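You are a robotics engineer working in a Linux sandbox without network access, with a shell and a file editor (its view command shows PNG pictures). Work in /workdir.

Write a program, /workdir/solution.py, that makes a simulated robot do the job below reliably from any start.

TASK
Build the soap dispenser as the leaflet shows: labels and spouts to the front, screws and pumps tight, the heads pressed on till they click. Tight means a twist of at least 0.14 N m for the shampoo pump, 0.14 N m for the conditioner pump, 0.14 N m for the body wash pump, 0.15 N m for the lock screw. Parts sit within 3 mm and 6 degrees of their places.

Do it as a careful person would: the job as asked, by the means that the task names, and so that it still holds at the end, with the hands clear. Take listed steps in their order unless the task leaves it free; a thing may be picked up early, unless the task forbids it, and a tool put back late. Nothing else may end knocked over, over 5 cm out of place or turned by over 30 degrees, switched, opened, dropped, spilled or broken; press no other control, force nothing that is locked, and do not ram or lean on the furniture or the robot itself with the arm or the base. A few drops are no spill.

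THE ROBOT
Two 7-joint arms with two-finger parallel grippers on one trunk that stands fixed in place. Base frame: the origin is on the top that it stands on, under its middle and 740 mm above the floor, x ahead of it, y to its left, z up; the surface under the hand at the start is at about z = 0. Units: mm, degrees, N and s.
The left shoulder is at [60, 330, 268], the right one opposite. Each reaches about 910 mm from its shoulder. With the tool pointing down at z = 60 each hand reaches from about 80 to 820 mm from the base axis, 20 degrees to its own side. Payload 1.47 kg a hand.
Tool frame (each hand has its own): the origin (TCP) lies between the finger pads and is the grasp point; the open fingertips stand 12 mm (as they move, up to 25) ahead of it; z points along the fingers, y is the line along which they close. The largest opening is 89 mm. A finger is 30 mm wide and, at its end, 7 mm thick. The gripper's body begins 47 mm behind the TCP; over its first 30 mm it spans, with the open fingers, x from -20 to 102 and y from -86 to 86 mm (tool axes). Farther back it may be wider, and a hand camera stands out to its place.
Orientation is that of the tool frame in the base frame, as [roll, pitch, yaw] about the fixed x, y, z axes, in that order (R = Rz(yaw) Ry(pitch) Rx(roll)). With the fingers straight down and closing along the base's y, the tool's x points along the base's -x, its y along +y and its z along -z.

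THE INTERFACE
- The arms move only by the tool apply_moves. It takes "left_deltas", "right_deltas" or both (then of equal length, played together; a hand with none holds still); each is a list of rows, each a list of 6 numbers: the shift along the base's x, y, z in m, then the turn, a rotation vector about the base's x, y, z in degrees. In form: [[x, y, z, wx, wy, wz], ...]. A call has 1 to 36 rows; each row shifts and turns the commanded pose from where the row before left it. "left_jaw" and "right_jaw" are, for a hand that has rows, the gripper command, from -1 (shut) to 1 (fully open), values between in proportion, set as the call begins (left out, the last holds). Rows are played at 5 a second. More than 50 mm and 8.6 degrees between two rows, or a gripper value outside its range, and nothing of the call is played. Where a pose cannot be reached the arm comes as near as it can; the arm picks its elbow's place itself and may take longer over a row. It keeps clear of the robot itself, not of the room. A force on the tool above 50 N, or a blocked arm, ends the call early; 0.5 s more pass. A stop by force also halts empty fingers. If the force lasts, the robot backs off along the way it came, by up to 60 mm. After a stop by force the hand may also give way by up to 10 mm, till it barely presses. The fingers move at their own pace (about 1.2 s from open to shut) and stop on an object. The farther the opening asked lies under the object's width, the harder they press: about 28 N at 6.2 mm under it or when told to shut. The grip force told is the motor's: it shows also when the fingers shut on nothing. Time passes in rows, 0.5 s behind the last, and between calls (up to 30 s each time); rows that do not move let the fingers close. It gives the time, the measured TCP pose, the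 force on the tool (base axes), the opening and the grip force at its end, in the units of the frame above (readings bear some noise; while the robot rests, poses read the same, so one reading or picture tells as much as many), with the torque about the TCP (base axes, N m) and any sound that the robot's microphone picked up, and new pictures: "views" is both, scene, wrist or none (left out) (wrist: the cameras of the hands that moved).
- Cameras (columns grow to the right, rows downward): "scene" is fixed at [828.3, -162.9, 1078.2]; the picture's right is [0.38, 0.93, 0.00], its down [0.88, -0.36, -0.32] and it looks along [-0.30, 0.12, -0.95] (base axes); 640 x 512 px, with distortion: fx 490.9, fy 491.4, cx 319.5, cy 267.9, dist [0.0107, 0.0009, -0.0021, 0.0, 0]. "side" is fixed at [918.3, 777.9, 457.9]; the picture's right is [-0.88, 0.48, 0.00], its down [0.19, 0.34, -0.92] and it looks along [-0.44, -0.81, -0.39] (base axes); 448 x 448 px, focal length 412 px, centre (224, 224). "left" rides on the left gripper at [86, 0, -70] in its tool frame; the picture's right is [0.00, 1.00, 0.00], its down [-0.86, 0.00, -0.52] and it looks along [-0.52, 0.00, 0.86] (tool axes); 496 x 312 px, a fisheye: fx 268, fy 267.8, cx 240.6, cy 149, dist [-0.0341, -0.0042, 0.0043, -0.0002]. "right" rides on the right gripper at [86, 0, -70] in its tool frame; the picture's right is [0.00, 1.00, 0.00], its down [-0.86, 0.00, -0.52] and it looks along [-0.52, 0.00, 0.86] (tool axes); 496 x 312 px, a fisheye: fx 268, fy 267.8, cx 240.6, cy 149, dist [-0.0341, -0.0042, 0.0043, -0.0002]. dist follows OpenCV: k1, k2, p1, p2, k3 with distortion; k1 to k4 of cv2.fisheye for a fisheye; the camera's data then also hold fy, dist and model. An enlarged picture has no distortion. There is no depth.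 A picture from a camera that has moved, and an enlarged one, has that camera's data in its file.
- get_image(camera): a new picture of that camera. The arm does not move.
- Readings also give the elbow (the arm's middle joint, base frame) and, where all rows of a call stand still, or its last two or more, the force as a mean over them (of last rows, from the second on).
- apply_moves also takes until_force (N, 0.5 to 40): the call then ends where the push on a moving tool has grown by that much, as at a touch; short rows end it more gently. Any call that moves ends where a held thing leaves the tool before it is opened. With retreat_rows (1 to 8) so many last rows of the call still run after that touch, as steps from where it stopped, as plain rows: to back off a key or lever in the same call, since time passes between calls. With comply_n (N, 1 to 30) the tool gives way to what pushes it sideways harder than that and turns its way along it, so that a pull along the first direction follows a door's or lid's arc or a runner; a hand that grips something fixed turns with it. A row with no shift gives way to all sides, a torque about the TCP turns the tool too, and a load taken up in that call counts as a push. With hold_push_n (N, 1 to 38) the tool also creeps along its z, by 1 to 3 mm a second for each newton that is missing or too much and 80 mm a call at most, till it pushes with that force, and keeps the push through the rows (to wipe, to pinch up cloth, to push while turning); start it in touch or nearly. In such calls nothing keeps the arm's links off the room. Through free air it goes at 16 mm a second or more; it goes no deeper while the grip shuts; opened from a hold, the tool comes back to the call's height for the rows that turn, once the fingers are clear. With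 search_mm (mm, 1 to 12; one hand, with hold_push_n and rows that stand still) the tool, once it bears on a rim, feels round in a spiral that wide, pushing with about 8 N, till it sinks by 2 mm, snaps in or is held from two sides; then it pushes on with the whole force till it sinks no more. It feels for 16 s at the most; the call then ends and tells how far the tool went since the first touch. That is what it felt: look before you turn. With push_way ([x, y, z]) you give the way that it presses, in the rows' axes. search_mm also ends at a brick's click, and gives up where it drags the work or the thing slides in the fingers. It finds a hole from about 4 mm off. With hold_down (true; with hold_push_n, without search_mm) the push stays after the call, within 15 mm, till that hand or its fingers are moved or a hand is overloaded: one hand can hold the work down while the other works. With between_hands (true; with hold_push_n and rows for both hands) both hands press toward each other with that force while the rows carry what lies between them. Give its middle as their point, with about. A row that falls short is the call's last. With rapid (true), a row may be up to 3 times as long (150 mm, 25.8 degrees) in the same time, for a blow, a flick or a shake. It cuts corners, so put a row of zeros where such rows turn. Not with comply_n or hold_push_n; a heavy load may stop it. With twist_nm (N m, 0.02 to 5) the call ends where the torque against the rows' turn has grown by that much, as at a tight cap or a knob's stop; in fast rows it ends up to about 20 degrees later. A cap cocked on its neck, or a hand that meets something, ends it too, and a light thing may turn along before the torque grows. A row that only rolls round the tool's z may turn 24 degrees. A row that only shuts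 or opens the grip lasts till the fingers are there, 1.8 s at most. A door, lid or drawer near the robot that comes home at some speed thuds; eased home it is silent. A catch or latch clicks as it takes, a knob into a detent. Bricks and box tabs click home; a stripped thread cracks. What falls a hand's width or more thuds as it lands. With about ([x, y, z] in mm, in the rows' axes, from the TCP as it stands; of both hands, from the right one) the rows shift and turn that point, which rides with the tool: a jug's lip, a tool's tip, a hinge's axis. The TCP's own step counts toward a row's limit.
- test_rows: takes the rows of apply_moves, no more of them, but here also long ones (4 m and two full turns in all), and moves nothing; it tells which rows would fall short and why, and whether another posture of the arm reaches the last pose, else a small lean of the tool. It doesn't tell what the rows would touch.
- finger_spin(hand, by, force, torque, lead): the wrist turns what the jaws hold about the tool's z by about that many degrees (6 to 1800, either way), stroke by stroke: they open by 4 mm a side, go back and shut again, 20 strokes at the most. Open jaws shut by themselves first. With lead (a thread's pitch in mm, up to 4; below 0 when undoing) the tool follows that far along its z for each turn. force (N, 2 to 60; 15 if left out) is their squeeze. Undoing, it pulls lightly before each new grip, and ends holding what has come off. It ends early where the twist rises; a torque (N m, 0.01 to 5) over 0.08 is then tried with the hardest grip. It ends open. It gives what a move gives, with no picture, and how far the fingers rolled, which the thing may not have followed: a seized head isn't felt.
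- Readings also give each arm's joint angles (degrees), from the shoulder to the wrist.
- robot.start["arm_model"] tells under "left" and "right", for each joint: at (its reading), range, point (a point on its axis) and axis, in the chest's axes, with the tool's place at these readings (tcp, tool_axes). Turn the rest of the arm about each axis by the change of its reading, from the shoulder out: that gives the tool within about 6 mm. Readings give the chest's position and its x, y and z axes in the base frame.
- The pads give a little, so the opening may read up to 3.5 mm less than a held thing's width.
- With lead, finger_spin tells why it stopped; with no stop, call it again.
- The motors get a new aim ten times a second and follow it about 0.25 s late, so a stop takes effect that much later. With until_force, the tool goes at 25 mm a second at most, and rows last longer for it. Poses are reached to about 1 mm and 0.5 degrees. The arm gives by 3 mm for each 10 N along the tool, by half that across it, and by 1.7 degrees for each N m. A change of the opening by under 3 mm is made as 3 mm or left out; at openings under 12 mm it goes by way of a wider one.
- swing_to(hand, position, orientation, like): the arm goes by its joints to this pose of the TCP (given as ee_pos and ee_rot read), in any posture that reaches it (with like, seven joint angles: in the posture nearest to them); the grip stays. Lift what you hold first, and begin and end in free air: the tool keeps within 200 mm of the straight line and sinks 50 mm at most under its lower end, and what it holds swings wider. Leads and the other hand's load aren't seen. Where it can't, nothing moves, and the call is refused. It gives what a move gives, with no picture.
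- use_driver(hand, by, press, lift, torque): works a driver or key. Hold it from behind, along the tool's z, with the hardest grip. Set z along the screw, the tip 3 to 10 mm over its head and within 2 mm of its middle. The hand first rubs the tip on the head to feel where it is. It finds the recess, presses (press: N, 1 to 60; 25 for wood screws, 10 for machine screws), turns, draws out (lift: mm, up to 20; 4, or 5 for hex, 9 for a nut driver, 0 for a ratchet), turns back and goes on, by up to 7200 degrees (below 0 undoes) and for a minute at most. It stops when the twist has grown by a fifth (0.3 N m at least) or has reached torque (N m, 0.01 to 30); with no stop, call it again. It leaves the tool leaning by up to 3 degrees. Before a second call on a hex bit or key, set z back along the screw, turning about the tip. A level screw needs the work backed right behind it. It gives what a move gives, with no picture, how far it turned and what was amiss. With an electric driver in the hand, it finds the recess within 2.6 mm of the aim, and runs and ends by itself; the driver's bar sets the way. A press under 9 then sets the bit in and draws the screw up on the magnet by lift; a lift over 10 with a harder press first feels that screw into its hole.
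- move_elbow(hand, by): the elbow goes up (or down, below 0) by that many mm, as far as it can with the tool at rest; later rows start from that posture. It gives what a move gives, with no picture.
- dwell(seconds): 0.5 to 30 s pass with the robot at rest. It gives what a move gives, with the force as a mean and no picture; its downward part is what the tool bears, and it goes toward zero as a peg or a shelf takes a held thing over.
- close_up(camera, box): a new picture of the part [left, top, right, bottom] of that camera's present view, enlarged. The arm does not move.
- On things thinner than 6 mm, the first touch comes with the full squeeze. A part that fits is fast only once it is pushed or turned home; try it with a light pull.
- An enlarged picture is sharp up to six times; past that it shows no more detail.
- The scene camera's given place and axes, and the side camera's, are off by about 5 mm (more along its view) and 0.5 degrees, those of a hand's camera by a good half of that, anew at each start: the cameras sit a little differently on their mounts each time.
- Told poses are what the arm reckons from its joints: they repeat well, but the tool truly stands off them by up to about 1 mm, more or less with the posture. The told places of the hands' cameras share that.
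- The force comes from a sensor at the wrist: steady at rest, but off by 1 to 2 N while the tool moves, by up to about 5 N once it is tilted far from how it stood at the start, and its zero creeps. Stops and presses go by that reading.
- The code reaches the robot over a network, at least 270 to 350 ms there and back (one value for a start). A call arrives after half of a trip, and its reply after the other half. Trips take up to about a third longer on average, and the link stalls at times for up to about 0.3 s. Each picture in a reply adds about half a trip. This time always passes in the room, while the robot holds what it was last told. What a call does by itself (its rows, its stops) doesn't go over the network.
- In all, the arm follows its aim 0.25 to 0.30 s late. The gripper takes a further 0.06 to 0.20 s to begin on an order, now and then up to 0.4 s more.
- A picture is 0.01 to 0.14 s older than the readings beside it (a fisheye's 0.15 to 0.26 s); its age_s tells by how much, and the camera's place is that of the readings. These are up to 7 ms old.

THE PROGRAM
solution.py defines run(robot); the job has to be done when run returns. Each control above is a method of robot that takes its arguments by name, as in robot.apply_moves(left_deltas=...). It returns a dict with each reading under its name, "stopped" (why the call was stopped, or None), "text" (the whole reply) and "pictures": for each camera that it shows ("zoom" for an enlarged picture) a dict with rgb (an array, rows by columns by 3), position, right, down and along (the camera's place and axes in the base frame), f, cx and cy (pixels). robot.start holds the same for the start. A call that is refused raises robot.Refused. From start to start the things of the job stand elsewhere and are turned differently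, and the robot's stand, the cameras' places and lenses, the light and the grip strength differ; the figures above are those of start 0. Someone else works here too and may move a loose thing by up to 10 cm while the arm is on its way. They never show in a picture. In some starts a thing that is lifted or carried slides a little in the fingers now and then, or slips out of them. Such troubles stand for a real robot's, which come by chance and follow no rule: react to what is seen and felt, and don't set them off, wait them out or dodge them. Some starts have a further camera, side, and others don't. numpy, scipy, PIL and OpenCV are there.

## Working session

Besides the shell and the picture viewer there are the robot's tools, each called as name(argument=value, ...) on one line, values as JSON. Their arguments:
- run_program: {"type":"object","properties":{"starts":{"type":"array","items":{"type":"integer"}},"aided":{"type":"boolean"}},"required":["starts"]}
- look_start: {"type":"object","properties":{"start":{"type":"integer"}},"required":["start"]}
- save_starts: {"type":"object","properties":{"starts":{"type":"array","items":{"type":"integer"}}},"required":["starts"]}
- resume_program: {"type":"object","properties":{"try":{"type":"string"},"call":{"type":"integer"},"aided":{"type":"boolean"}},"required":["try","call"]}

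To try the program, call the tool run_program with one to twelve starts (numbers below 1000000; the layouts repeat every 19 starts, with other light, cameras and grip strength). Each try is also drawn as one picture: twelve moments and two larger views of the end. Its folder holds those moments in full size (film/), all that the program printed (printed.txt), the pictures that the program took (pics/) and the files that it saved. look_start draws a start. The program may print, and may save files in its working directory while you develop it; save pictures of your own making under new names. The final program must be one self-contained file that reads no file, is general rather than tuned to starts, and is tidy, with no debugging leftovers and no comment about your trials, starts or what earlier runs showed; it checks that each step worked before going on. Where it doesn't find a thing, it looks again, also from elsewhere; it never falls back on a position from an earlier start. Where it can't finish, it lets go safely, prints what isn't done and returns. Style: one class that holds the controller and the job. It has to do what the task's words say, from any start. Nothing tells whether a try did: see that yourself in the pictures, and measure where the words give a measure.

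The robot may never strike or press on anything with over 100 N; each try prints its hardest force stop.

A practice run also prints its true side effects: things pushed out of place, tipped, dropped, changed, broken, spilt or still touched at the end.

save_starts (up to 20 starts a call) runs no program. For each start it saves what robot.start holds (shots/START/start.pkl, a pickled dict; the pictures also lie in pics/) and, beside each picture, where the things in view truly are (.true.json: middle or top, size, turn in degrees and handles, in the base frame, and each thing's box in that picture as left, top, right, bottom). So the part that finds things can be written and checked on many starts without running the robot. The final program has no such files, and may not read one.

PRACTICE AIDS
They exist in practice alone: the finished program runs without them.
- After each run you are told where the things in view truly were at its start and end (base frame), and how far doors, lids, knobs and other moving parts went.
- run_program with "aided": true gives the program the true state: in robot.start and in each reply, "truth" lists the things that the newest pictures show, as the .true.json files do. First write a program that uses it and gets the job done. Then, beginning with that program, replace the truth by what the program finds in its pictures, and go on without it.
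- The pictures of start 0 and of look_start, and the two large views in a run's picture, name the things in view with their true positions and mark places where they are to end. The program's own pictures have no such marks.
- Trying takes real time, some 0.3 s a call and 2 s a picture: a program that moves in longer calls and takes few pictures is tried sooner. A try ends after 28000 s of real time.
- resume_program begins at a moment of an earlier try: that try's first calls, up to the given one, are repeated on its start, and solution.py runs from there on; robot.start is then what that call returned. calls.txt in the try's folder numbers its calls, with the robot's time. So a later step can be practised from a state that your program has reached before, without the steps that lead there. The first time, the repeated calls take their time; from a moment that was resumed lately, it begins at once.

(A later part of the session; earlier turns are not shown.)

```bash
cd /workdir; cat src/d_search.py dev/harness.py dev/t4.py dev/mock.py build.sh lq.sh lg.sh
```

```text
# ---------------------------------------------------------------- searching

def chroma(image):
    """Red and blue against green, whatever the brightness."""
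    light = np.log(np.asarray(image, np.float32) + 6.0)
    return light[..., [0, 2]] - light[..., [1]]


def likeness(image, colour, tint):
    """How much pixels have a colour, from 0 to 1. Tint: the chroma of the bare table."""
    wanted = np.array(CHROMAS[colour], np.float32)
    size = np.linalg.norm(wanted)
    seen = chroma(image) - np.float32(tint)
    along, across = seen @ wanted / size ** 2, seen @ (wanted[::-1] * np.float32([1, -1])) / size ** 2
    return np.clip(2.5 * along - 0.5, 0, 1) * np.exp(-(across / (0.45 * np.maximum(along, 0.4))) ** 2)


def overhead(views, level, area, cell):
    """The views laid flat on a level, rows along x; also each cell's place and whether it is seen."""
    xs, ys = (np.arange(low, high, cell) for low, high in area)
    places = np.stack(np.meshgrid(xs, ys, [level], indexing="ij"), -1)[:, :, 0]
    image, margin = np.zeros(places.shape, np.float32), np.zeros(places.shape[:2])
    for view in views:
        pixels = project(view, places)
        inside = np.minimum(pixels, np.array(view["image"].shape[1::-1]) - 1 - pixels).min(-1)
        better = inside > margin
        image[better], margin[better] = sample(view["image"], pixels)[better], inside[better]
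    return image, places, margin > 2


def search(views, part, area, tint, cell=1.6, keep=7):
    """The likeliest poses of a part that stands somewhere in the area."""
    image, places, seen = overhead(views, part.floor + part.level, area, cell)
    shape = [cv2.getOptimalDFTSize(size) for size in seen.shape]
    spectrum = fft2(edge_field(image, 1.2) @ np.complex64([1, 1j]) * seen, shape)
    points, tangents, shown = contour(part.model, np.array([0, 0, 1e4]), cell)
    near = shown & (np.abs(points[:, 2] - part.level) < 6) & (tangents[:, 2] == 0)
    points, tangents = points[near], tangents[near]
    count = max(1, round(math.radians(part.period) * np.abs(points[:, :2]).max() / cell / 2.5))
    best, yaws = np.zeros(seen.shape), np.zeros(seen.shape)
    for yaw in np.arange(count) * part.period / count:
        cells = np.round(apply(turn(z=yaw), points)[:, :2] / cell).astype(int) % shape
        stencil = np.zeros(shape, np.complex64)
        np.add.at(stencil, tuple(cells.T), (apply(turn(z=yaw), tangents) @ [1, -1j, 0]) ** 2 / len(points))
        score = ifft2(spectrum * fft2(stencil).conj()).real[:len(seen), :seen.shape[1]]
        yaws[score > best] = yaw
        best = np.maximum(best, score)
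    if part.colour:
        best *= cv2.GaussianBlur(likeness(image, part.colour, tint), (0, 0), 6 / cell) + 0.2
    poses = []
    for _ in range(keep):
        index = np.unravel_index(np.argmax(best), best.shape)
        poses.append(flat(*places[index][:2], part.floor, yaws[index]))
        best[np.linalg.norm(places - places[index], axis=2) < 8] = 0
    return poses


def dark_spots(views, area, near, others, tint):
    """The places of small dark things in the open; clear ones and those close to near come first."""
    image, places, seen = overhead(views, 17, area, 1.0)
    light = np.log(image.mean(2) + 10)
    dark = cv2.morphologyEx(light, cv2.MORPH_BLACKHAT, cv2.getStructuringElement(cv2.MORPH_ELLIPSE, (21, 21)))
    grey = np.exp(-((chroma(image) - np.float32(tint)) ** 2).sum(2) / 0.5 ** 2)
    dark = cv2.GaussianBlur(dark * grey, (0, 0), 3.0) * seen
    peaks = (dark == cv2.dilate(dark, np.ones((13, 13)))) & (dark > 0.1)
    ranks = dark[peaks] / (1 + (np.linalg.norm(places[peaks] - near, axis=1) / 70) ** 2)
    spots = places[peaks][np.argsort(-ranks)]
    spots = spots[ground(relief(others, 10), spots) < 100]
    return spots[np.any([in_sight(view, spots, others) for view in views], 0)]


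def blackness(views, pose, others):
    """How much of a screw at this pose shows darker than what lies round it."""
    axis = apply(pose, [[0, 0, z] for z in range(2, 24, 2)])
    shares = [np.zeros(1)]
    for view in views:
        points = axis[in_sight(view, axis, others)]
        if len(points):
            shares.append(sample(view["image"], project(view, points)).mean(1) < 0.65 * np.median(view["image"]))
    return float(np.concatenate(shares).mean())


def colour_share(views, part, pose, tint):
    """How much of a part's faces shows its colour."""
    shares = [np.zeros(1)]
    for view in views:
        eye = apply(inv(pose), view["pose"][:3, 3])
        solid = max(part.model, key=lambda s: s.width * s.depth * (s.high - s.low))
        rim, normals = outline(solid, 3.0)
        rings = [np.column_stack([rim - 2.5 * normals, np.full(len(rim), solid.high)]),
                 np.column_stack([rim, np.full(len(rim), solid.high - 5)])]
        points = np.vstack(rings)
        points = apply(pose, points[~hidden(part.model, points, eye)])
        points = points[in_sight(view, points)]
        if len(points):
            shares.append(likeness(sample(view["image"], project(view, points)), part.colour, tint))
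    return float(np.concatenate(shares).mean())


def shows_label(view, pose):
    """Whether the front of a flask at this pose is paler in its middle than near its ends."""
    middle, ends = (np.median(sample(view["image"], project(view, apply(pose, points))).mean(1))
                    for points in ([[x, -23, z] for x in range(-12, 13, 4) for z in heights]
                                   for heights in (range(34, 80, 4), (12, 16, 93, 97))))
    return middle > 1.3 * ends


def table_tint(views, stand):
    """The chroma of the table round the stand."""
    rim, normals = outline(STAND[0], 6.0)
    points = apply(stand, np.column_stack([rim + 14 * normals, np.zeros(len(rim))]))
    return np.median(np.vstack([chroma(sample(view["image"], project(view, points)))[in_sight(view, points)]
                                for view in views]), axis=0)


# ================= development harness (not part of the final program)
import pickle, time, traceback, base64, zlib, os
np.set_printoptions(suppress=True, precision=2, linewidth=170)
def xyzw(p): return np.array([*p[:3,3],yaw_of(p),lean_of(p)])
def six(p): return np.array([*p[:3,3],*Rotation.from_matrix(p[:3,:3]).as_rotvec(degrees=True)])
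def draw(view,items,gain=1.3,others=()):
    im=(255*(np.clip(view['rgb'][...,::-1],0,255)/255.)**(1/gain)).astype(np.uint8).copy()
    for model,pose in items:
        pts,px,n=visible_edges(view,model,pose,spacing(model),others)
        if not len(pts): continue
        o,t=nearest_edges(view,px,n,max(.45/grain(view,apply(pose,pts.mean(0))),1))
        for p,k in zip(px,t): cv2.circle(im,tuple(int(v) for v in p*16),14,(0,255,0) if k>.5 else(0,0,255),-1,cv2.LINE_AA,4)
    return im
def slim(v): return {k:x for k,x in v.items() if k not in('image','fields')}
T0=time.time(); LOG=[]; FITS=[]; COUNT=[0]; LOUD=[False]
def log(*a):
    line=f'[{COUNT[0]} {time.time()-T0:.0f}] '+' '.join(str(x) for x in a); LOG.append(line)
    if LOUD[0]: print(line)
    open('log.txt','a').write(line+'\n')
_fit=fit; PEND=[]; SAVE=[True]
def fit(views,model,pose,spans,others=(),step=1.0,pivot=None):
    r=_fit(views,model,pose,spans,others,step,pivot)
    PEND.append((views,model,pose,spans,others,step,pivot,r)); return r
def flush(tag,pose=None):
    if not PEND: return
    views,model,start,spans,others,step,pivot,r=max(PEND,key=lambda p:p[7][1]) if pose is None else min(PEND,key=lambda p:np.abs(p[7][0]-pose).sum()); PEND.clear()
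    k=len(FITS); FITS.append(dict(tag=tag,views=[slim(v) for v in views],model=[tuple(s) for s in model],start=start,spans=spans,others=[([tuple(s) for s in m],p) for m,p in others],step=step,pivot=pivot,pose=r[0],score=r[1],call=COUNT[0]))
    for v in FITS[-1]['views']: v['screens']=[([tuple(s) for s in m],p) for m,p in v['screens']]
    log(f'  fit{k}',tag,xyzw(r[0]),'d',six(inv(start)@r[0]),f'score {r[1]:.2f}')
    im=draw(views[-1],[(model,r[0])],others=others); cv2.putText(im,f'{k} c{COUNT[0]} {tag} {r[1]:.2f}',(3,14),0,.5,(0,255,255),1); cv2.imwrite(f'fit{k:03}.jpg',im)
class Dev(Builder):
    truth={}
    def call(self,control,**a):
        COUNT[0]+=1
        r=Builder.call(self,control,**a)
        for t in r.get('truth') or []:
            old=self.truth.get(t['name']); self.truth[t['name']]=t
            if t['name']!='lock screw' and old and np.abs(np.array(old['centre'])-t['centre']).max()>0.5 and 'tray' not in t['name'] and 'towel' not in t['name'] and 'leaflet' not in t['name']: log('      TRUE',t['name'],t['centre'],t['yaw'],'tilt',t['tilt'])
        sc=[(t['centre'],t['tilt']) for t in r.get('truth') or [] if t['name']=='lock screw']
        new=[x for x in sc if x not in self.truth.setdefault('screws',[])]
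        if new: self.truth['screws']+=new; log('      TRUE screw',new)
        if control not in('get_image','close_up'):
            h='left' if any('left' in str(k) for k in list(a)+[a.get('hand')]) else 'right'
            opts={k:v for k,v in a.items() if 'deltas' not in k}
            extra={k:v for k,v in r.items() if k not in self.robot.start and k!='truth' and 'mean force' not in k and 'joints allow' not in k and not k.startswith('stopped in') and not (control=='move_elbow' and 'out of reach' in k)}
            if control=='test_rows': log('   ',r['text'][:600].replace('\n',' / '))
            else: log('   ',h[0],control if control!='apply_moves' else len(a[h+'_deltas']),opts or '',f"t{r['t']:.0f}",xyzw(self.reading(h))[:3],f'y{tool_yaw(self.reading(h)):.0f} l{180-lean_of(self.reading(h)):.1f}','F',np.array(r[h+'_wrist_force']),'T',np.array(r[h+'_torque']),'gap',r[h+'_finger_gap'],r[h+'_gripper_force'],'J',[round(j) for j in r[h+'_joint angles']],(r['stopped'] or '')[:18],extra or '')
            if control not in('apply_moves','test_rows','move_elbow') or (r['stopped'] and 'as much as was asked' not in r['stopped']): log('      TEXT',' / '.join(l for l in r['text'].split('\n') if not l.startswith(('left_','right_','chest','t:','left joints','right joints')))[:500])
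        return r
    def note(self,what,*a):
        if what=='calibrated': log('mount',a[0],six(a[1]),'stand',xyzw(a[2]),np.round(a[3],2)); PEND.clear()
        elif what=='find':
            f=sorted(a[1],key=lambda x:-x[1]); log('find',a[0],xyzw(f[0][0]),np.array([x[1] for x in f[:4]])); PEND.clear()
        elif what=='inspect':
            f=sorted(a[0],key=lambda x:-x[1]*x[2]); log('inspect',[(xyzw(p).round(1).tolist(),round(x,2),round(y,2)) for p,x,y in f[:3]]); flush('inspect',f[0][0])
        elif what=='plan':
            name,(hand,hold),take,cost,start,goal,aside=a; t=start@hold.pose
            log('PLAN',name,hand,f'w{hold.width} take {take:.1f} lean {180-lean_of(t):.0f} wound {wrist_turn(hand,t):.0f} cost {cost:.1f}','ASIDE '+str(xyzw(goal)) if aside else '')
        elif what=='shove': log('SHOVE',a[:3],[xyzw(p) for p in a[3:] if p is not None])
        else: log(what,*[six(x) if getattr(x,'shape',0)==(4,4) else x for x in a])
        if what=='FAILED':
            try: self.snap('failed',self.places['stand'][:3,3] if 'stand' in self.places else (500,0),250)
            except Exception as e: log('snap',e)
    def measure(self,views,name,spans):
        PEND.clear(); r=Builder.measure(self,views,name,spans); flush(name); return r
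    def check_load(self,view,widely):
        PEND.clear(); Builder.check_load(self,view,widely); flush('held '+self.load.name,self.tools[self.load.hand]@self.load.grip)
    def face_front(self,name):
        Builder.face_front(self,name); flush('label'); log('front',xyzw(self.places[name]))
    def attempt(self,step):
        self.checkpoint(step.what); return Builder.attempt(self,step)
    def only(self,*words):
        all_=list(Builder.steps(self)); self.steps=lambda:[s for s in all_ if any(w in s.what for w in words)]; self.build(); del self.steps
    def layout(self):
        t=[t for t in self.robot.start['truth'] if t['name']=='dispenser stand'][0]['centre']
        return min(STANDS,key=lambda k:np.linalg.norm(np.array(STANDS[k])-t[:2]))
    def checkpoint(self,tag):
        d={k:v for k,v in self.__dict__.items() if k not in('robot','state','steps')}
        pickle.dump(d,open(f'ck_{COUNT[0]}.pkl','wb')); log('CHECKPOINT',tag)
    @classmethod
    def resume(cls,robot,path):
        b=cls.__new__(cls); b.__dict__.update(pickle.load(open(path,'rb'))); b.robot=robot; b.state=robot.start; b.truth={}
        COUNT[0]=int(path.split('_')[-1][:-4]); return b
    def snap(self,tag,centre,half=130):
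        v=self.look('scene',((Solid(2*half,2*half,1,0,half),),shift(*centre[:2])),margin=0); cv2.imwrite(f'snap_{COUNT[0]}_{tag}.jpg',np.clip(v['rgb'][...,::-1],0,255).astype(np.uint8)); return v
def guarded(f):
    def run(robot):
        try: f(robot)
        except Exception: log(traceback.format_exc()); print(traceback.format_exc()[-900:])
        finally: pickle.dump(FITS,open('fits.pkl','wb'))
    return run
STANDS={0: [496.0, 10.0], 1: [492.0, 5.0], 2: [488.0, -3.0], 3: [449.0, 70.0], 4: [460.0, 23.0], 5: [478.0, -14.0], 6: [537.0, -1.0], 7: [503.0, -38.0], 8: [484.0, 55.0], 9: [561.0, 32.0], 10: [557.0, -82.0], 11: [539.0, 96.0], 12: [528.0, 6.0], 13: [551.0, 50.0], 14: [423.0, -34.0], 15: [525.0, -105.0], 16: [536.0, 51.0], 17: [537.0, 77.0], 18: [558.0, -124.0]}
ATTEMPTS=2
@guarded
def run(robot):
    b=Dev(robot); L=b.layout(); log('LAYOUT',L)
    if L in (2,3,8,14,15,18,10,0): b.only('finding','grid'*(L in(8,14)) or 'finding','the pan'*0 or 'drip pan'*(L in(8,14)) or 'finding','yoke','screw','key')
    elif L in (1,4): b.only('finding','orange flask','orange pump','orange head')
    else: b.only('finding','drip','blue flask','blue pump','blue head')
    b.snap('end',b.places['stand'][:3,3])
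exec(open('/workdir/dev/s3.py').read().split("if __name__")[0])
LY={2:(-5,-124,0),18:(1,-126,180),8:(-3,-91,180),14:(29,-91,15),15:(-23,-99,85),3:(30,-159,120)}
def true_screws(s,A):
    out=[]
    for x in truth(s)['lock screw']:
        if x['tilt']>45:
            a=LY[s]; out.append(A@flat(a[0],a[1],4 if a[1]>-140 else 0,a[2])@LYING)
        else: out.append(shift(*x['centre'][:2],4))
    if len(out)<2: out.append(A@shift(-2,-108,4))
    return out
class Refused(Exception): pass
class Mock:
    Refused=Refused
    def __init__(self,s):
        self.start=pickle.load(open(f'/workdir/shots/{s}/start.pkl','rb')); self.st=dict(self.start); self.t=0; self.calls=0; self.pics=0; self.low=(99,)
        self.T={}
        for h in SIDES:
            p=shift(*self.st[h+'_ee_pos']); p[:3,:3]=Rotation.from_euler('xyz',self.st[h+'_ee_rot'],degrees=True).as_matrix(); self.T[h]=p
        self.j7={h:self.st[h+'_joint angles'][6] for h in SIDES}; self.maxj=0; self.far=0
    def reply(self,stopped=None):
        r=dict(self.st); self.calls+=1
        for h,p in self.T.items():
            r[h+'_ee_pos']=p[:3,3].tolist(); r[h+'_ee_rot']=Rotation.from_matrix(p[:3,:3]).as_euler('xyz',degrees=True).tolist()
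            r[h+'_joint angles']=[0]*6+[self.j7[h]]; r[h+'_elbow']=shoulder(h)+[0,0,200]
        r['stopped']=stopped; r['t']=self.t; return r
    def apply_moves(self,**a):
        for h in SIDES:
            if h+'_deltas' in a:
                rows=np.array(a[h+'_deltas']); assert len(rows)<=36; self.t+=len(rows)*.2+.9
                assert np.linalg.norm(rows[:,:3],axis=1).max()<=.05 and np.linalg.norm(rows[:,3:],axis=1).max()<=8.6,rows
                if h+'_jaw' in a:
                    g=44.5*(a[h+'_jaw']+1); self.st[h+'_finger_gap']=g if g>1 else self.b.lasthold.width; self.st[h+'_gripper_force']=0 if g>1 else 28
                b=self.b; skip=b.touching
                R=relief(b.world(skip),0); gp=surface(gripper(round(self.st[h+'_finger_gap'])))
                for r in rows:
                    p=self.T[h]; q=shift(*(p[:3,3]+1000*r[:3]))@turn(*r[3:])@shift(*-p[:3,3])@p
                    self.j7[h]+=SIDES[h]*wrap(wrist_turn(h,q)-wrist_turn(h,p)); self.T[h]=q; self.maxj=max(self.maxj,abs(self.j7[h]))
                    if 'until_force' in a: self.t+=max(0,np.linalg.norm(r[:3])*1000/25-.2)
                    self.low=min(self.low,(round(headroom(R,apply(q,gp)).min(),1),b.what,self.calls))
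                    d=np.linalg.norm(wrist(h,q)[2]-shoulder(h))
                    if d>642: print('   stretch',round(d),b.what,q[:3,3].round())
                    self.far=max(self.far,d)
        return self.reply('twist' if 'twist_nm' in a else None)
    def finger_spin(self,hand,by,lead,**a):
        self.T[hand]=shift(z=-(6.5 if lead==1 else 8.5))@self.T[hand]; self.t+=100; return self.reply('hard')
    def move_elbow(self,**a): return self.reply()
class MB(Builder):
    touching=None; what=''
    def look(self,*a,**k): self.robot.pics+=1; self.robot.t+=.6
    def survey(self):
        self.overview(); self.places.update(self.TP)
        for hand in SIDES:
            stand=self.places['stand']
            for spin,height in((-115,175),(-40,215),(40,165),(115,190)): self.look_from(hand,bearing(hand,stand)+spin,40,height,STAND,stand,10)
    def find_screws(self):
        self.overview()
        for n,p in zip(SCREWS,sorted(self.TS,key=lean_of)):
            spot=shift(*p[:2,3]); hand=self.nearer_hand(shift(y=100)@spot)
            for spin in(-60,60): self.look_from(hand,bearing(hand,spot)+spin,10,75,(rod(60,0,30),),spot,4)
            self.places[n]=p
    def face_front(self,name):
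        hand=self.nearer_hand(self.places[name]); P=sorted(turned(self.places[name],90),key=lambda p:p[0,1])
        for p in P[:3]:
            self.look_from(hand,yaw_of(p)-90,45,185,FLASK,p,10)
            if not differ(p,self.places[name],1,1): break
    def measure(self,*a): return True
    def check_load(self,*a,**k): pass
    def take(self,name,*a): self.touching=name; Builder.take(self,name,*a)
    def spin(self,name,*a): self.touching=name; Builder.spin(self,name,*a)
    def recover(self,n): self.withdraw()
    def attempt(self,st): self.what=st.what; return Builder.attempt(self,st)
    def inspect(self,spot): return self.pushed,1
    def shove(self,name): self.touching=name; self.pre=self.places[name]; Builder.shove(self,name)
    def note(self,w,*a):
        if w=='shove':
            cost,hand,gap,st,en=a
            if cost<np.inf: d=en[:3,3]-st[:3,3]; d*=1-4/np.linalg.norm(d); self.pushed=shift(*d)@self.pre; self.plans.append(f'SHOVE{hand[0]}{180-lean_of(st):.0f}g{gap}d{np.linalg.norm(d):.0f}/{cost:.1f}')
        if w=='plan':
            name,(hand,hold),take,cost,start,goal,aside=a; self.lasthold=hold
            tool=start@hold.pose
            self.plans.append(f"{''.join(x[0] for x in name.split()) if ' ' in name else name[:2]}:{hand[0]}{180-lean_of(tool):.0f}/{take:.1f}+{cost:.1f}"+('*' if aside else ''))
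if __name__=='__main__':
  for s in map(int,sys.argv[1:]):
    t=time.time(); r=Mock(s); b=MB(r); r.b=b; b.plans=[]; b.TP=true_places(s); b.TS=true_screws(s,b.TP['pump tray'])
    b.build(); print(s,f't{r.t:.0f} calls{r.calls} pics{r.pics} j7 {r.maxj:.0f} far{r.far:.0f} low',r.low,f'{time.time()-t:.0f}s\n  ',' '.join(b.plans[6:]),flush=True)
#!/bin/bash
# ./build.sh            final program;  ./build.sh dev/tN.py   with harness and test script
cd /workdir
if [ -z "$1" ]; then cat src/*.py > solution.py; else cat src/*.py dev/harness.py "$1" > solution.py; fi
python3 -m py_compile solution.py && (python3 -m pyflakes solution.py 2>/dev/null | grep -v "imported but\|redefinition" | head; true)
#!/bin/bash
# short log
./lg.sh $1 $2 ${3:-0} ${4:-99999} 400 | grep -v "CHECKPOINT" | sed -E "s/ T \[[^]]*\]//; s/ J \[[^]]*\]//; s/'until_force'/uf/; s/ [0-9.]+s$//; s/stopped in row/STOP/" | cut -c1-${5:-170}
#!/bin/bash
# ./lg.sh RUN START [from call] [to call] [width]
awk -v a=${3:-0} -v b=${4:-99999} '{n=$1; gsub(/\[/,"",n); if ($1 ~ /^\[/) c=n+0; if (c>=a && c<=b) print}' runs/$1_start$2/log.txt | sed -E "s/ +/ /g; s/\[ /[/g; s/ \]/]/g; s/'(left|right)_jaw': (-?[0-9]\.[0-9]{1,2})[0-9]*/jaw \2/; s/'hand': '[a-z]*',? ?//; s/^\[([0-9]+) [0-9]+\]/\1/" | cut -c1-${5:-260}
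```

```bash
cd /workdir; ls runs; ./lq.sh 013 42 30 400 190 | grep -v "^[0-9]* *find" | head -170
```

```text
002_start9
003_start1
004_start1
005_start10
005_start11
005_start14
005_start15
005_start17
005_start2
005_start3
005_start6
006_start2
007_start0
008_start0
009_start0
010_start0
011_start0
011_start1
011_start4
011_start5
012_start0
012_start1
012_start10
012_start21
012_start25
012_start26
012_start27
012_start28
012_start3
012_start4
012_start5
013_start38
013_start39
013_start40
013_start41
013_start42
013_start43
013_start46
013_start47
013_start48
013_start52
013_start53
013_start56
30 r 14 {uf: 6} t138 [385.9 -178. 93.9] y94 l0.4 F [-0.3 0.2 0.] gap 56.1 0.0 
31 r 4 {uf: 3} t140 [385.9 -178. 90.3] y94 l0.4 F [0. 0.2 -0.1] gap 56.1 0.1 
32 r 3 {jaw -1.0} t142 [386.1 -178. 90.6] y94 l0.3 F [-0.1 0.2 0.1] gap 46.0 27.7 
33 TRUE shampoo flask [386.0, -178.0, 87.0] 94.0 tilt 0
33 r 4 t144 [385.9 -178. 110.9] y94 l0.3 F [-0.2 0.1 -0.4] gap 46.0 27.4 
34 TRUE shampoo flask [395.0, 18.0, 118.0] 22.0 tilt 0
34 r 16 t148 [394.9 18.2 142.] y22 l0.2 F [-0.4 0.2 -0.5] gap 46.0 27.2 
35 fit2 held orange flask [392.61 17.97 54.18 21.55 0.6] d [-1.66 0.11 -0.02 0.08 0.52 -0.16] score 0.72
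35 fit3 stand [459. 22.63 0.78 21.75 0.] d [-0.21 -0.26 0.78 0. 0. 0.04] score 0.85
36 TRUE shampoo flask [395.0, 19.0, 98.0] 22.0 tilt 0
36 r 3 t154 [395.3 18.3 122.] y22 l0.5 F [-0.2 0.1 -0.2] gap 46.0 27.5 
37 TRUE shampoo flask [395.0, 19.0, 89.0] 22.0 tilt 0
37 r 3 {uf: 4.0} t155 [395.3 18.2 112.6] y22 l0.5 F [-0.2 0.1 -0.3] gap 46.0 27.2 
38 TRUE shampoo flask [396.0, 19.0, 89.0] 22.0 tilt 0
38 fit4 held orange flask [393.75 18.37 24.85 21.42 0.42] d [-0.47 0.15 -0.04 0.09 0.17 -0.12] score 0.78
38 fit5 stand [459.59 22.83 0.78 21.72 0.] d [0.62 -0.03 0. 0. 0. -0.03] score 0.87
39 r 3 t158 [396.3 19.2 112.3] y22 l0.7 F [-0.1 0.1 -0.4] gap 46.0 27.7 
40 TRUE shampoo flask [395.0, 19.0, 79.0] 22.0 tilt 1
40 r 12 {uf: 4.0} t161 [395. 18.3 102.8] y22 l0.8 F [-0.9 0.1 0.7] gap 46.0 27.0 STOP 9 ( 
40 short orange flask 4.4
41 TRUE shampoo flask [395.0, 19.0, 73.0] 23.0 tilt 0
41 r 3 {'hold_push_n': 7, 'search_mm': 2.5, 'push_way': [0, 0, -1]} t178 [394.3 18.9 96.8] y23 l0.8 F [-0.2 0. 0.6] gap 46.0 27.4 STOP 3 ( {'the right tool went since the first touch': [-1.3
41 TEXT the right tool went since the first touch: [-1.3, 0.1, -6.1] / STOP 3 (right hand): it sank and bears again, or is held from two sides; the commanded pose is now the measured one
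41 short orange flask -1.6
42 r 3 {jaw 0.25} t179 [394.4 18.9 96.8] y23 l0.8 F [-0.3 0.2 0.] gap 56.5 0.0 
43 r 4 t181 [394.6 18.7 142.] y23 l0.9 F [-0.4 0.2 0.1] gap 56.5 0.1 
44 fit6 orange flask [393.65 18.83 9.66 22.88 0.] d [-0.73 0.69 -1.13 0. 0. 1.16] score 0.88
44 seated orange flask True [-0.73 0.69 -1.13 0. 0. 1.16]
44 PLAN orange pump left w33 take 0.0 lean 0 wound -6 cost 0.0 
45 r 18 t187 [330.1 -540.9 329.9] y-38 l0.0 F [-0.4 0.4 0.] gap 56.5 0.0 
46 l move_elbow {'by': 100} t189 [329.7 539.6 330.7] y38 l0.2 F [-0.6 0.1 0.] gap 88.8 0.1 
47 l 9 {jaw -0.03} t192 [373.3 361.6 197.6] y-0 l0.1 F [-0.3 0. 0.2] gap 42.8 0.0 
48 fit7 orange pump [374.71 362.79 11. 0. 0.] d [0.31 1.6 0. 0. 0. 0.] score 0.83
49 l 2 t194 [374.8 363.2 179.4] y-0 l0.1 F [-0.5 0. 0.] gap 42.8 0.0 
50 l 8 {uf: 6} t197 [375. 362.4 148.8] y-0 l0.1 F [-0.5 0.3 0.2] gap 42.8 0.1 
51 l 4 {uf: 3} t199 [375.3 362.4 145.] y-0 l0.1 F [-0.7 0.1 0.1] gap 42.8 0.1 
52 TRUE shampoo pump [375.0, 362.0, 81.0] 88.0 tilt 0
52 l 3 {jaw -1.0} t201 [375.4 362.3 145.2] y-0 l0.1 F [-0.4 0.1 0.4] gap 32.8 27.8 
53 TRUE shampoo pump [374.0, 362.0, 101.0] 88.0 tilt 0
53 l 4 t202 [375.1 362.5 165.6] y-0 l0.1 F [-0.3 0.3 0.] gap 32.8 27.6 
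54 TRUE shampoo pump [374.0, 363.0, 200.0] 88.0 tilt 0
54 l 9 t205 [374.5 362.7 264.7] y-0 l0.2 F [-0.6 0.1 -0.4] gap 32.8 28.0 
55 TRUE shampoo pump [394.0, 18.0, 242.0] 50.0 tilt 1
55 l 14 t209 [394.4 17.9 306.5] y-38 l0.3 F [-0.2 0.2 -0.1] gap 32.8 28.1 
56 fit8 held orange pump [392.24 18.27 171.31 -37.97 0.55] d [-1.71 -0.24 0.02 -0.05 0.22 0.] score 0.82
56 fit9 stand [459.78 23.27 -0.17 21.62 0.] d [0.34 0.33 -0.96 0. 0. -0.1] score 0.89
57 TRUE shampoo pump [396.0, 19.0, 220.0] 50.0 tilt 0
57 l 3 t215 [396.2 19.1 284.4] y-39 l0.4 F [-0.5 0.2 0.4] gap 32.8 28.0 
58 TRUE shampoo pump [396.0, 19.0, 124.0] 50.0 tilt 0
58 l 21 {uf: 4.0} t220 [396.2 18.6 188.3] y-39 l0.4 F [-0.5 0.3 0.] gap 32.8 28.1 
59 fit10 held orange pump [395.98 19.54 53.6 -38.68 0.4] d [0.62 0.16 0.02 0.06 -0.27 -0.] score 0.79
59 fit11 orange flask [393.98 18.93 9.83 21.62 0.] d [-0.77 0.21 0. 0. 0. 0.] score 0.79
60 TRUE shampoo pump [395.0, 18.0, 124.0] 50.0 tilt 0
60 l 3 t223 [395.2 18.3 188.5] y-38 l0.2 F [-0.5 0.1 -0.1] gap 32.8 27.8 
61 TRUE shampoo flask [395.0, 18.0, 73.0] 22.0 tilt 0
61 TRUE shampoo pump [395.0, 18.0, 97.0] 50.0 tilt 0
61 l 21 {uf: 4.0} t228 [395.2 17.8 161.3] y-38 l0.1 F [-1. 0.5 2.5] gap 32.8 28.4 
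61 short orange pump -0.4
62 TRUE shampoo flask [394.0, 18.0, 73.0] 22.0 tilt 0
62 TRUE shampoo pump [394.0, 18.0, 97.0] 50.0 tilt 0
62 l 3 {jaw -0.03} t230 [394.8 18.2 160.4] y-38 l0.1 F [-0.6 -0.1 0.1] gap 43.3 0.0 
63 l 4 t231 [394.9 17.9 205.5] y-38 l0.1 F [-0.7 0.2 -0.1] gap 43.3 0.1 
64 fit12 orange pump [394.25 17.8 27.68 -38.38 0.] d [0.91 -0.72 0.85 0. 0. 0.] score 0.88
64 seated orange pump True [0.91 -0.72 0.85 0. 0. 0.]
65 l 5 {jaw -0.03} t234 [394.4 19. 206.3] y-43 l0.1 F [-0.6 0.1 0.] gap 43.3 0.1 
66 fit13 stand [459.6 23.25 -0.27 21.64 0.] d [-0.17 0.05 -0.09 0. 0. 0.02] score 0.94
67 fit14 orange pump [393.89 18.17 26.9 -42.94 0.] d [0.55 -0.47 0.17 0. 0. -0.] score 0.87
68 l 2 t239 [393.1 18.5 191.8] y-43 l0.3 F [-0.8 -0.3 0.] gap 43.3 0.2 
69 l 9 {uf: 4.0} t241 [393.8 18.7 161.9] y-43 l0.3 F [-0.5 0. 0.2] gap 42.8 0.1 
70 TRUE shampoo flask [395.0, 19.0, 73.0] 20.0 tilt 0
70 TRUE shampoo pump [395.0, 19.0, 88.0] 81.0 tilt 0
70 l finger_spin {'by': 1800, 'lead': 3.0, 'force': 15, 'torque': 0.24} t307 [394.3 18. 153.6] y167 l0.6 F [-0.7 -0.1 0.] gap 48.7 0.0 {'fingers rolled': 1050.0, 'strokes': 7}
70 TEXT fingers rolled: 1050.0 / strokes: 7
71 l 3 {jaw -0.03} t309 [394.3 18. 153.5] y167 l0.6 F [-0.6 -0.1 0.] gap 42.8 0.0 
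72 l 4 t310 [394.3 18. 199.1] y167 l0.6 F [-0.6 0. 0.] gap 42.8 0.0 
73 l 23 {jaw -0.03} t316 [395. 18. 198.5] y-43 l0.2 F [-0.7 0. 0.1] gap 42.8 0.0 
74 fit15 stand [460.03 23.08 -0.5 21.64 0.] d [0.33 -0.31 -0.23 0. 0. -0.] score 0.84
75 fit16 orange pump [394.57 18.37 18.98 -42.97 0.] d [-0.06 0.45 0.53 0. 0. -0.] score 0.86
76 l 2 t320 [393.8 18.4 184.1] y-43 l0.2 F [-0.6 0. 0.] gap 42.8 0.1 
77 l 9 {uf: 4.0} t323 [393.7 18.9 153.] y-43 l0.2 F [-0.8 0. 0.] gap 42.8 0.2 
78 l finger_spin {'by': 1800, 'lead': 3.0, 'force': 15, 'torque': 0.24} t336 [393.5 18.6 152.7] y-74 l0.4 F [-0.7 0.1 -0.3] gap 49.6 0.1 the twist at the w {'fingers rolled': 21.0, 'strokes'
78 TEXT fingers rolled: 21.0 / strokes: 2 / stopped: the twist at the wrist rose to the torque asked for
79 l 3 {jaw -0.03} t338 [393.5 18.6 152.7] y-74 l0.4 F [-0.6 0. -0.2] gap 42.8 0.0 
80 l 4 t340 [393.4 18.6 197.3] y-74 l0.4 F [-0.6 -0.2 0.1] gap 42.8 0.1 
80 PLAN orange head left w22 take 0.0 lean 0 wound -13 cost 0.2 
81 TRUE shampoo pump head [519.0, 467.0, 13.0] 122.0 tilt 0
81 l 15 {jaw -0.28} t344 [457.4 394.8 70.2] y-4 l0.1 F [-0.4 -0.2 0.1] gap 31.5 0.2 
82 fit17 orange head [448.8 390.09 4. -0.66 0.] d [-1.02 -4.51 0. 0. 0. 2.76] score 0.31
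82 FAILED the orange head the orange head is not where it should be
84 l 5 t348 [457.5 395.1 94.9] y-4 l0.1 F [-0.5 0.2 -0.2] gap 31.5 0.1 
85 l 13 t352 [330.3 539.7 329.8] y38 l0.1 F [-0.5 -0.1 -0.1] gap 31.5 0.0 
88 PLAN orange head left w22 take 0.0 lean 0 wound 15 cost 0.0 
89 l 13 {jaw -0.28} t387 [503.1 455.7 69.5] y31 l0.1 F [-0.7 -0.1 0.] gap 31.5 0.1 
90 fit18 orange head [503.03 456.7 4. 32.12 0.] d [0.53 0.13 0. 0. 0. 1.01] score 0.86
91 l 2 t389 [503.8 457.3 52.6] y32 l0.1 F [-0.6 -0.2 -0.1] gap 31.5 0.1 
92 l 5 {uf: 6} t391 [503.5 457.2 36.1] y32 l0.1 F [-0.8 0.1 0.4] gap 31.5 0.1 
93 l 4 {uf: 3} t393 [503.3 457.2 33.7] y32 l0.1 F [-0.8 0.1 0.3] gap 31.5 0.1 
94 l 3 {jaw -1.0} t395 [503.3 457.2 33.8] y32 l0.1 F [-0.8 0.2 0.2] gap 22.1 27.9 
95 TRUE shampoo pump head [519.0, 467.0, 33.0] 122.0 tilt 0
95 l 4 t397 [503.8 457. 53.5] y32 l0.1 F [-0.8 -0.2 0.2] gap 22.1 28.0 
96 TRUE shampoo pump head [400.0, 1.0, 202.0] 21.0 tilt 0
96 l 19 t402 [393. 17.3 222.4] y-68 l0.2 F [-0.6 0.1 0.] gap 22.1 28.1 
97 fit19 held orange head [392.94 16.87 193.19 -68.53 0.18] d [0.5 -0.14 -0. 0.03 -0.09 -0.32] score 0.86
97 fit20 stand [459.39 23.22 -0.38 21.59 0.] d [1.14 0.19 -0.38 0. 0. -0.1] score 0.94
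98 TRUE shampoo pump head [401.0, 3.0, 179.0] 21.0 tilt 0
98 l 3 t410 [394.2 19.8 199.8] y-68 l0.2 F [-0.7 0. 0.4] gap 22.1 28.5 
99 TRUE shampoo pump head [401.0, 2.0, 169.0] 22.0 tilt 0
99 l 3 {uf: 4.0} t411 [394.2 19.1 189.3] y-68 l0.2 F [-0.6 0.1 0.2] gap 22.1 28.4 
100 fit21 held orange head [394.2 18.58 160.58 -68.33 0.42] d [-0.23 -0.1 0. 0. 0.39 0.17] score 0.87
100 fit22 orange pump [394.63 18.53 18.12 21.59 0.] d [0.64 -0.29 0. 0. 0. -0.] score 0.88
101 l 3 t414 [394.4 19. 189.7] y-68 l0.1 F [-0.7 0. 0.4] gap 22.1 27.6 
102 TRUE shampoo flask [395.0, 18.0, 73.0] 22.0 tilt 0
102 TRUE shampoo pump [395.0, 18.0, 88.0] 52.0 tilt 0
102 TRUE shampoo pump head [402.0, 2.0, 163.0] 22.0 tilt 0
102 l 12 {uf: 4.0} t417 [395.1 19.2 184.1] y-68 l0.3 F [-0.8 0. 0.7] gap 22.1 28.1 STOP 7 ( 
102 head touch 8.0
103 TRUE shampoo flask [396.0, 18.0, 73.0] 22.0 tilt 0
103 TRUE shampoo pump [396.0, 18.0, 88.0] 52.0 tilt 0
103 TRUE shampoo pump head [402.0, 2.0, 157.0] 21.0 tilt 0
103 l 3 {'hold_push_n': 30, 'search_mm': 2.5, 'push_way': [0, 0, -1]} t422 [396.2 18.2 165.8] y-68 l0.4 F [-1.3 0.4 1.9] gap 22.1 28.2 STOP 3 ( {'the left tool went since the first touch': [
103 TEXT the left tool went since the first touch: [0.2, -0.7, -17.4] / heard: snap / STOP 3 (left hand): it sank and bears again, or is held from two sides; the commanded pose is now the me
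103 head pressed -10.3 snap
104 TRUE shampoo flask [395.0, 18.0, 73.0] 22.0 tilt 0
104 TRUE shampoo pump [395.0, 18.0, 88.0] 52.0 tilt 0
104 l 3 {jaw -0.28} t424 [396.2 18.2 165.5] y-68 l0.4 F [-0.6 -0.1 0.5] gap 31.5 0.1 
105 l 4 t426 [395.5 18.2 210.3] y-68 l0.4 F [-0.6 -0.1 0.2] gap 31.5 0.1 
106 fit23 orange head [394.97 18.21 147.83 -68.58 0.] d [0.42 0.2 0.71 0. 0. -0.17] score 0.89
106 seated orange head True [0.42 0.2 0.71 0. 0. -0.17]
107 l 5 t429 [396.5 18.1 235.4] y-68 l0.3 F [-0.4 -0.1 0.4] gap 31.5 0.0 
108 l 17 t433 [330.3 540.4 330.2] y38 l0.1 F [-0.5 0.1 0.2] gap 31.5 0.2 
```

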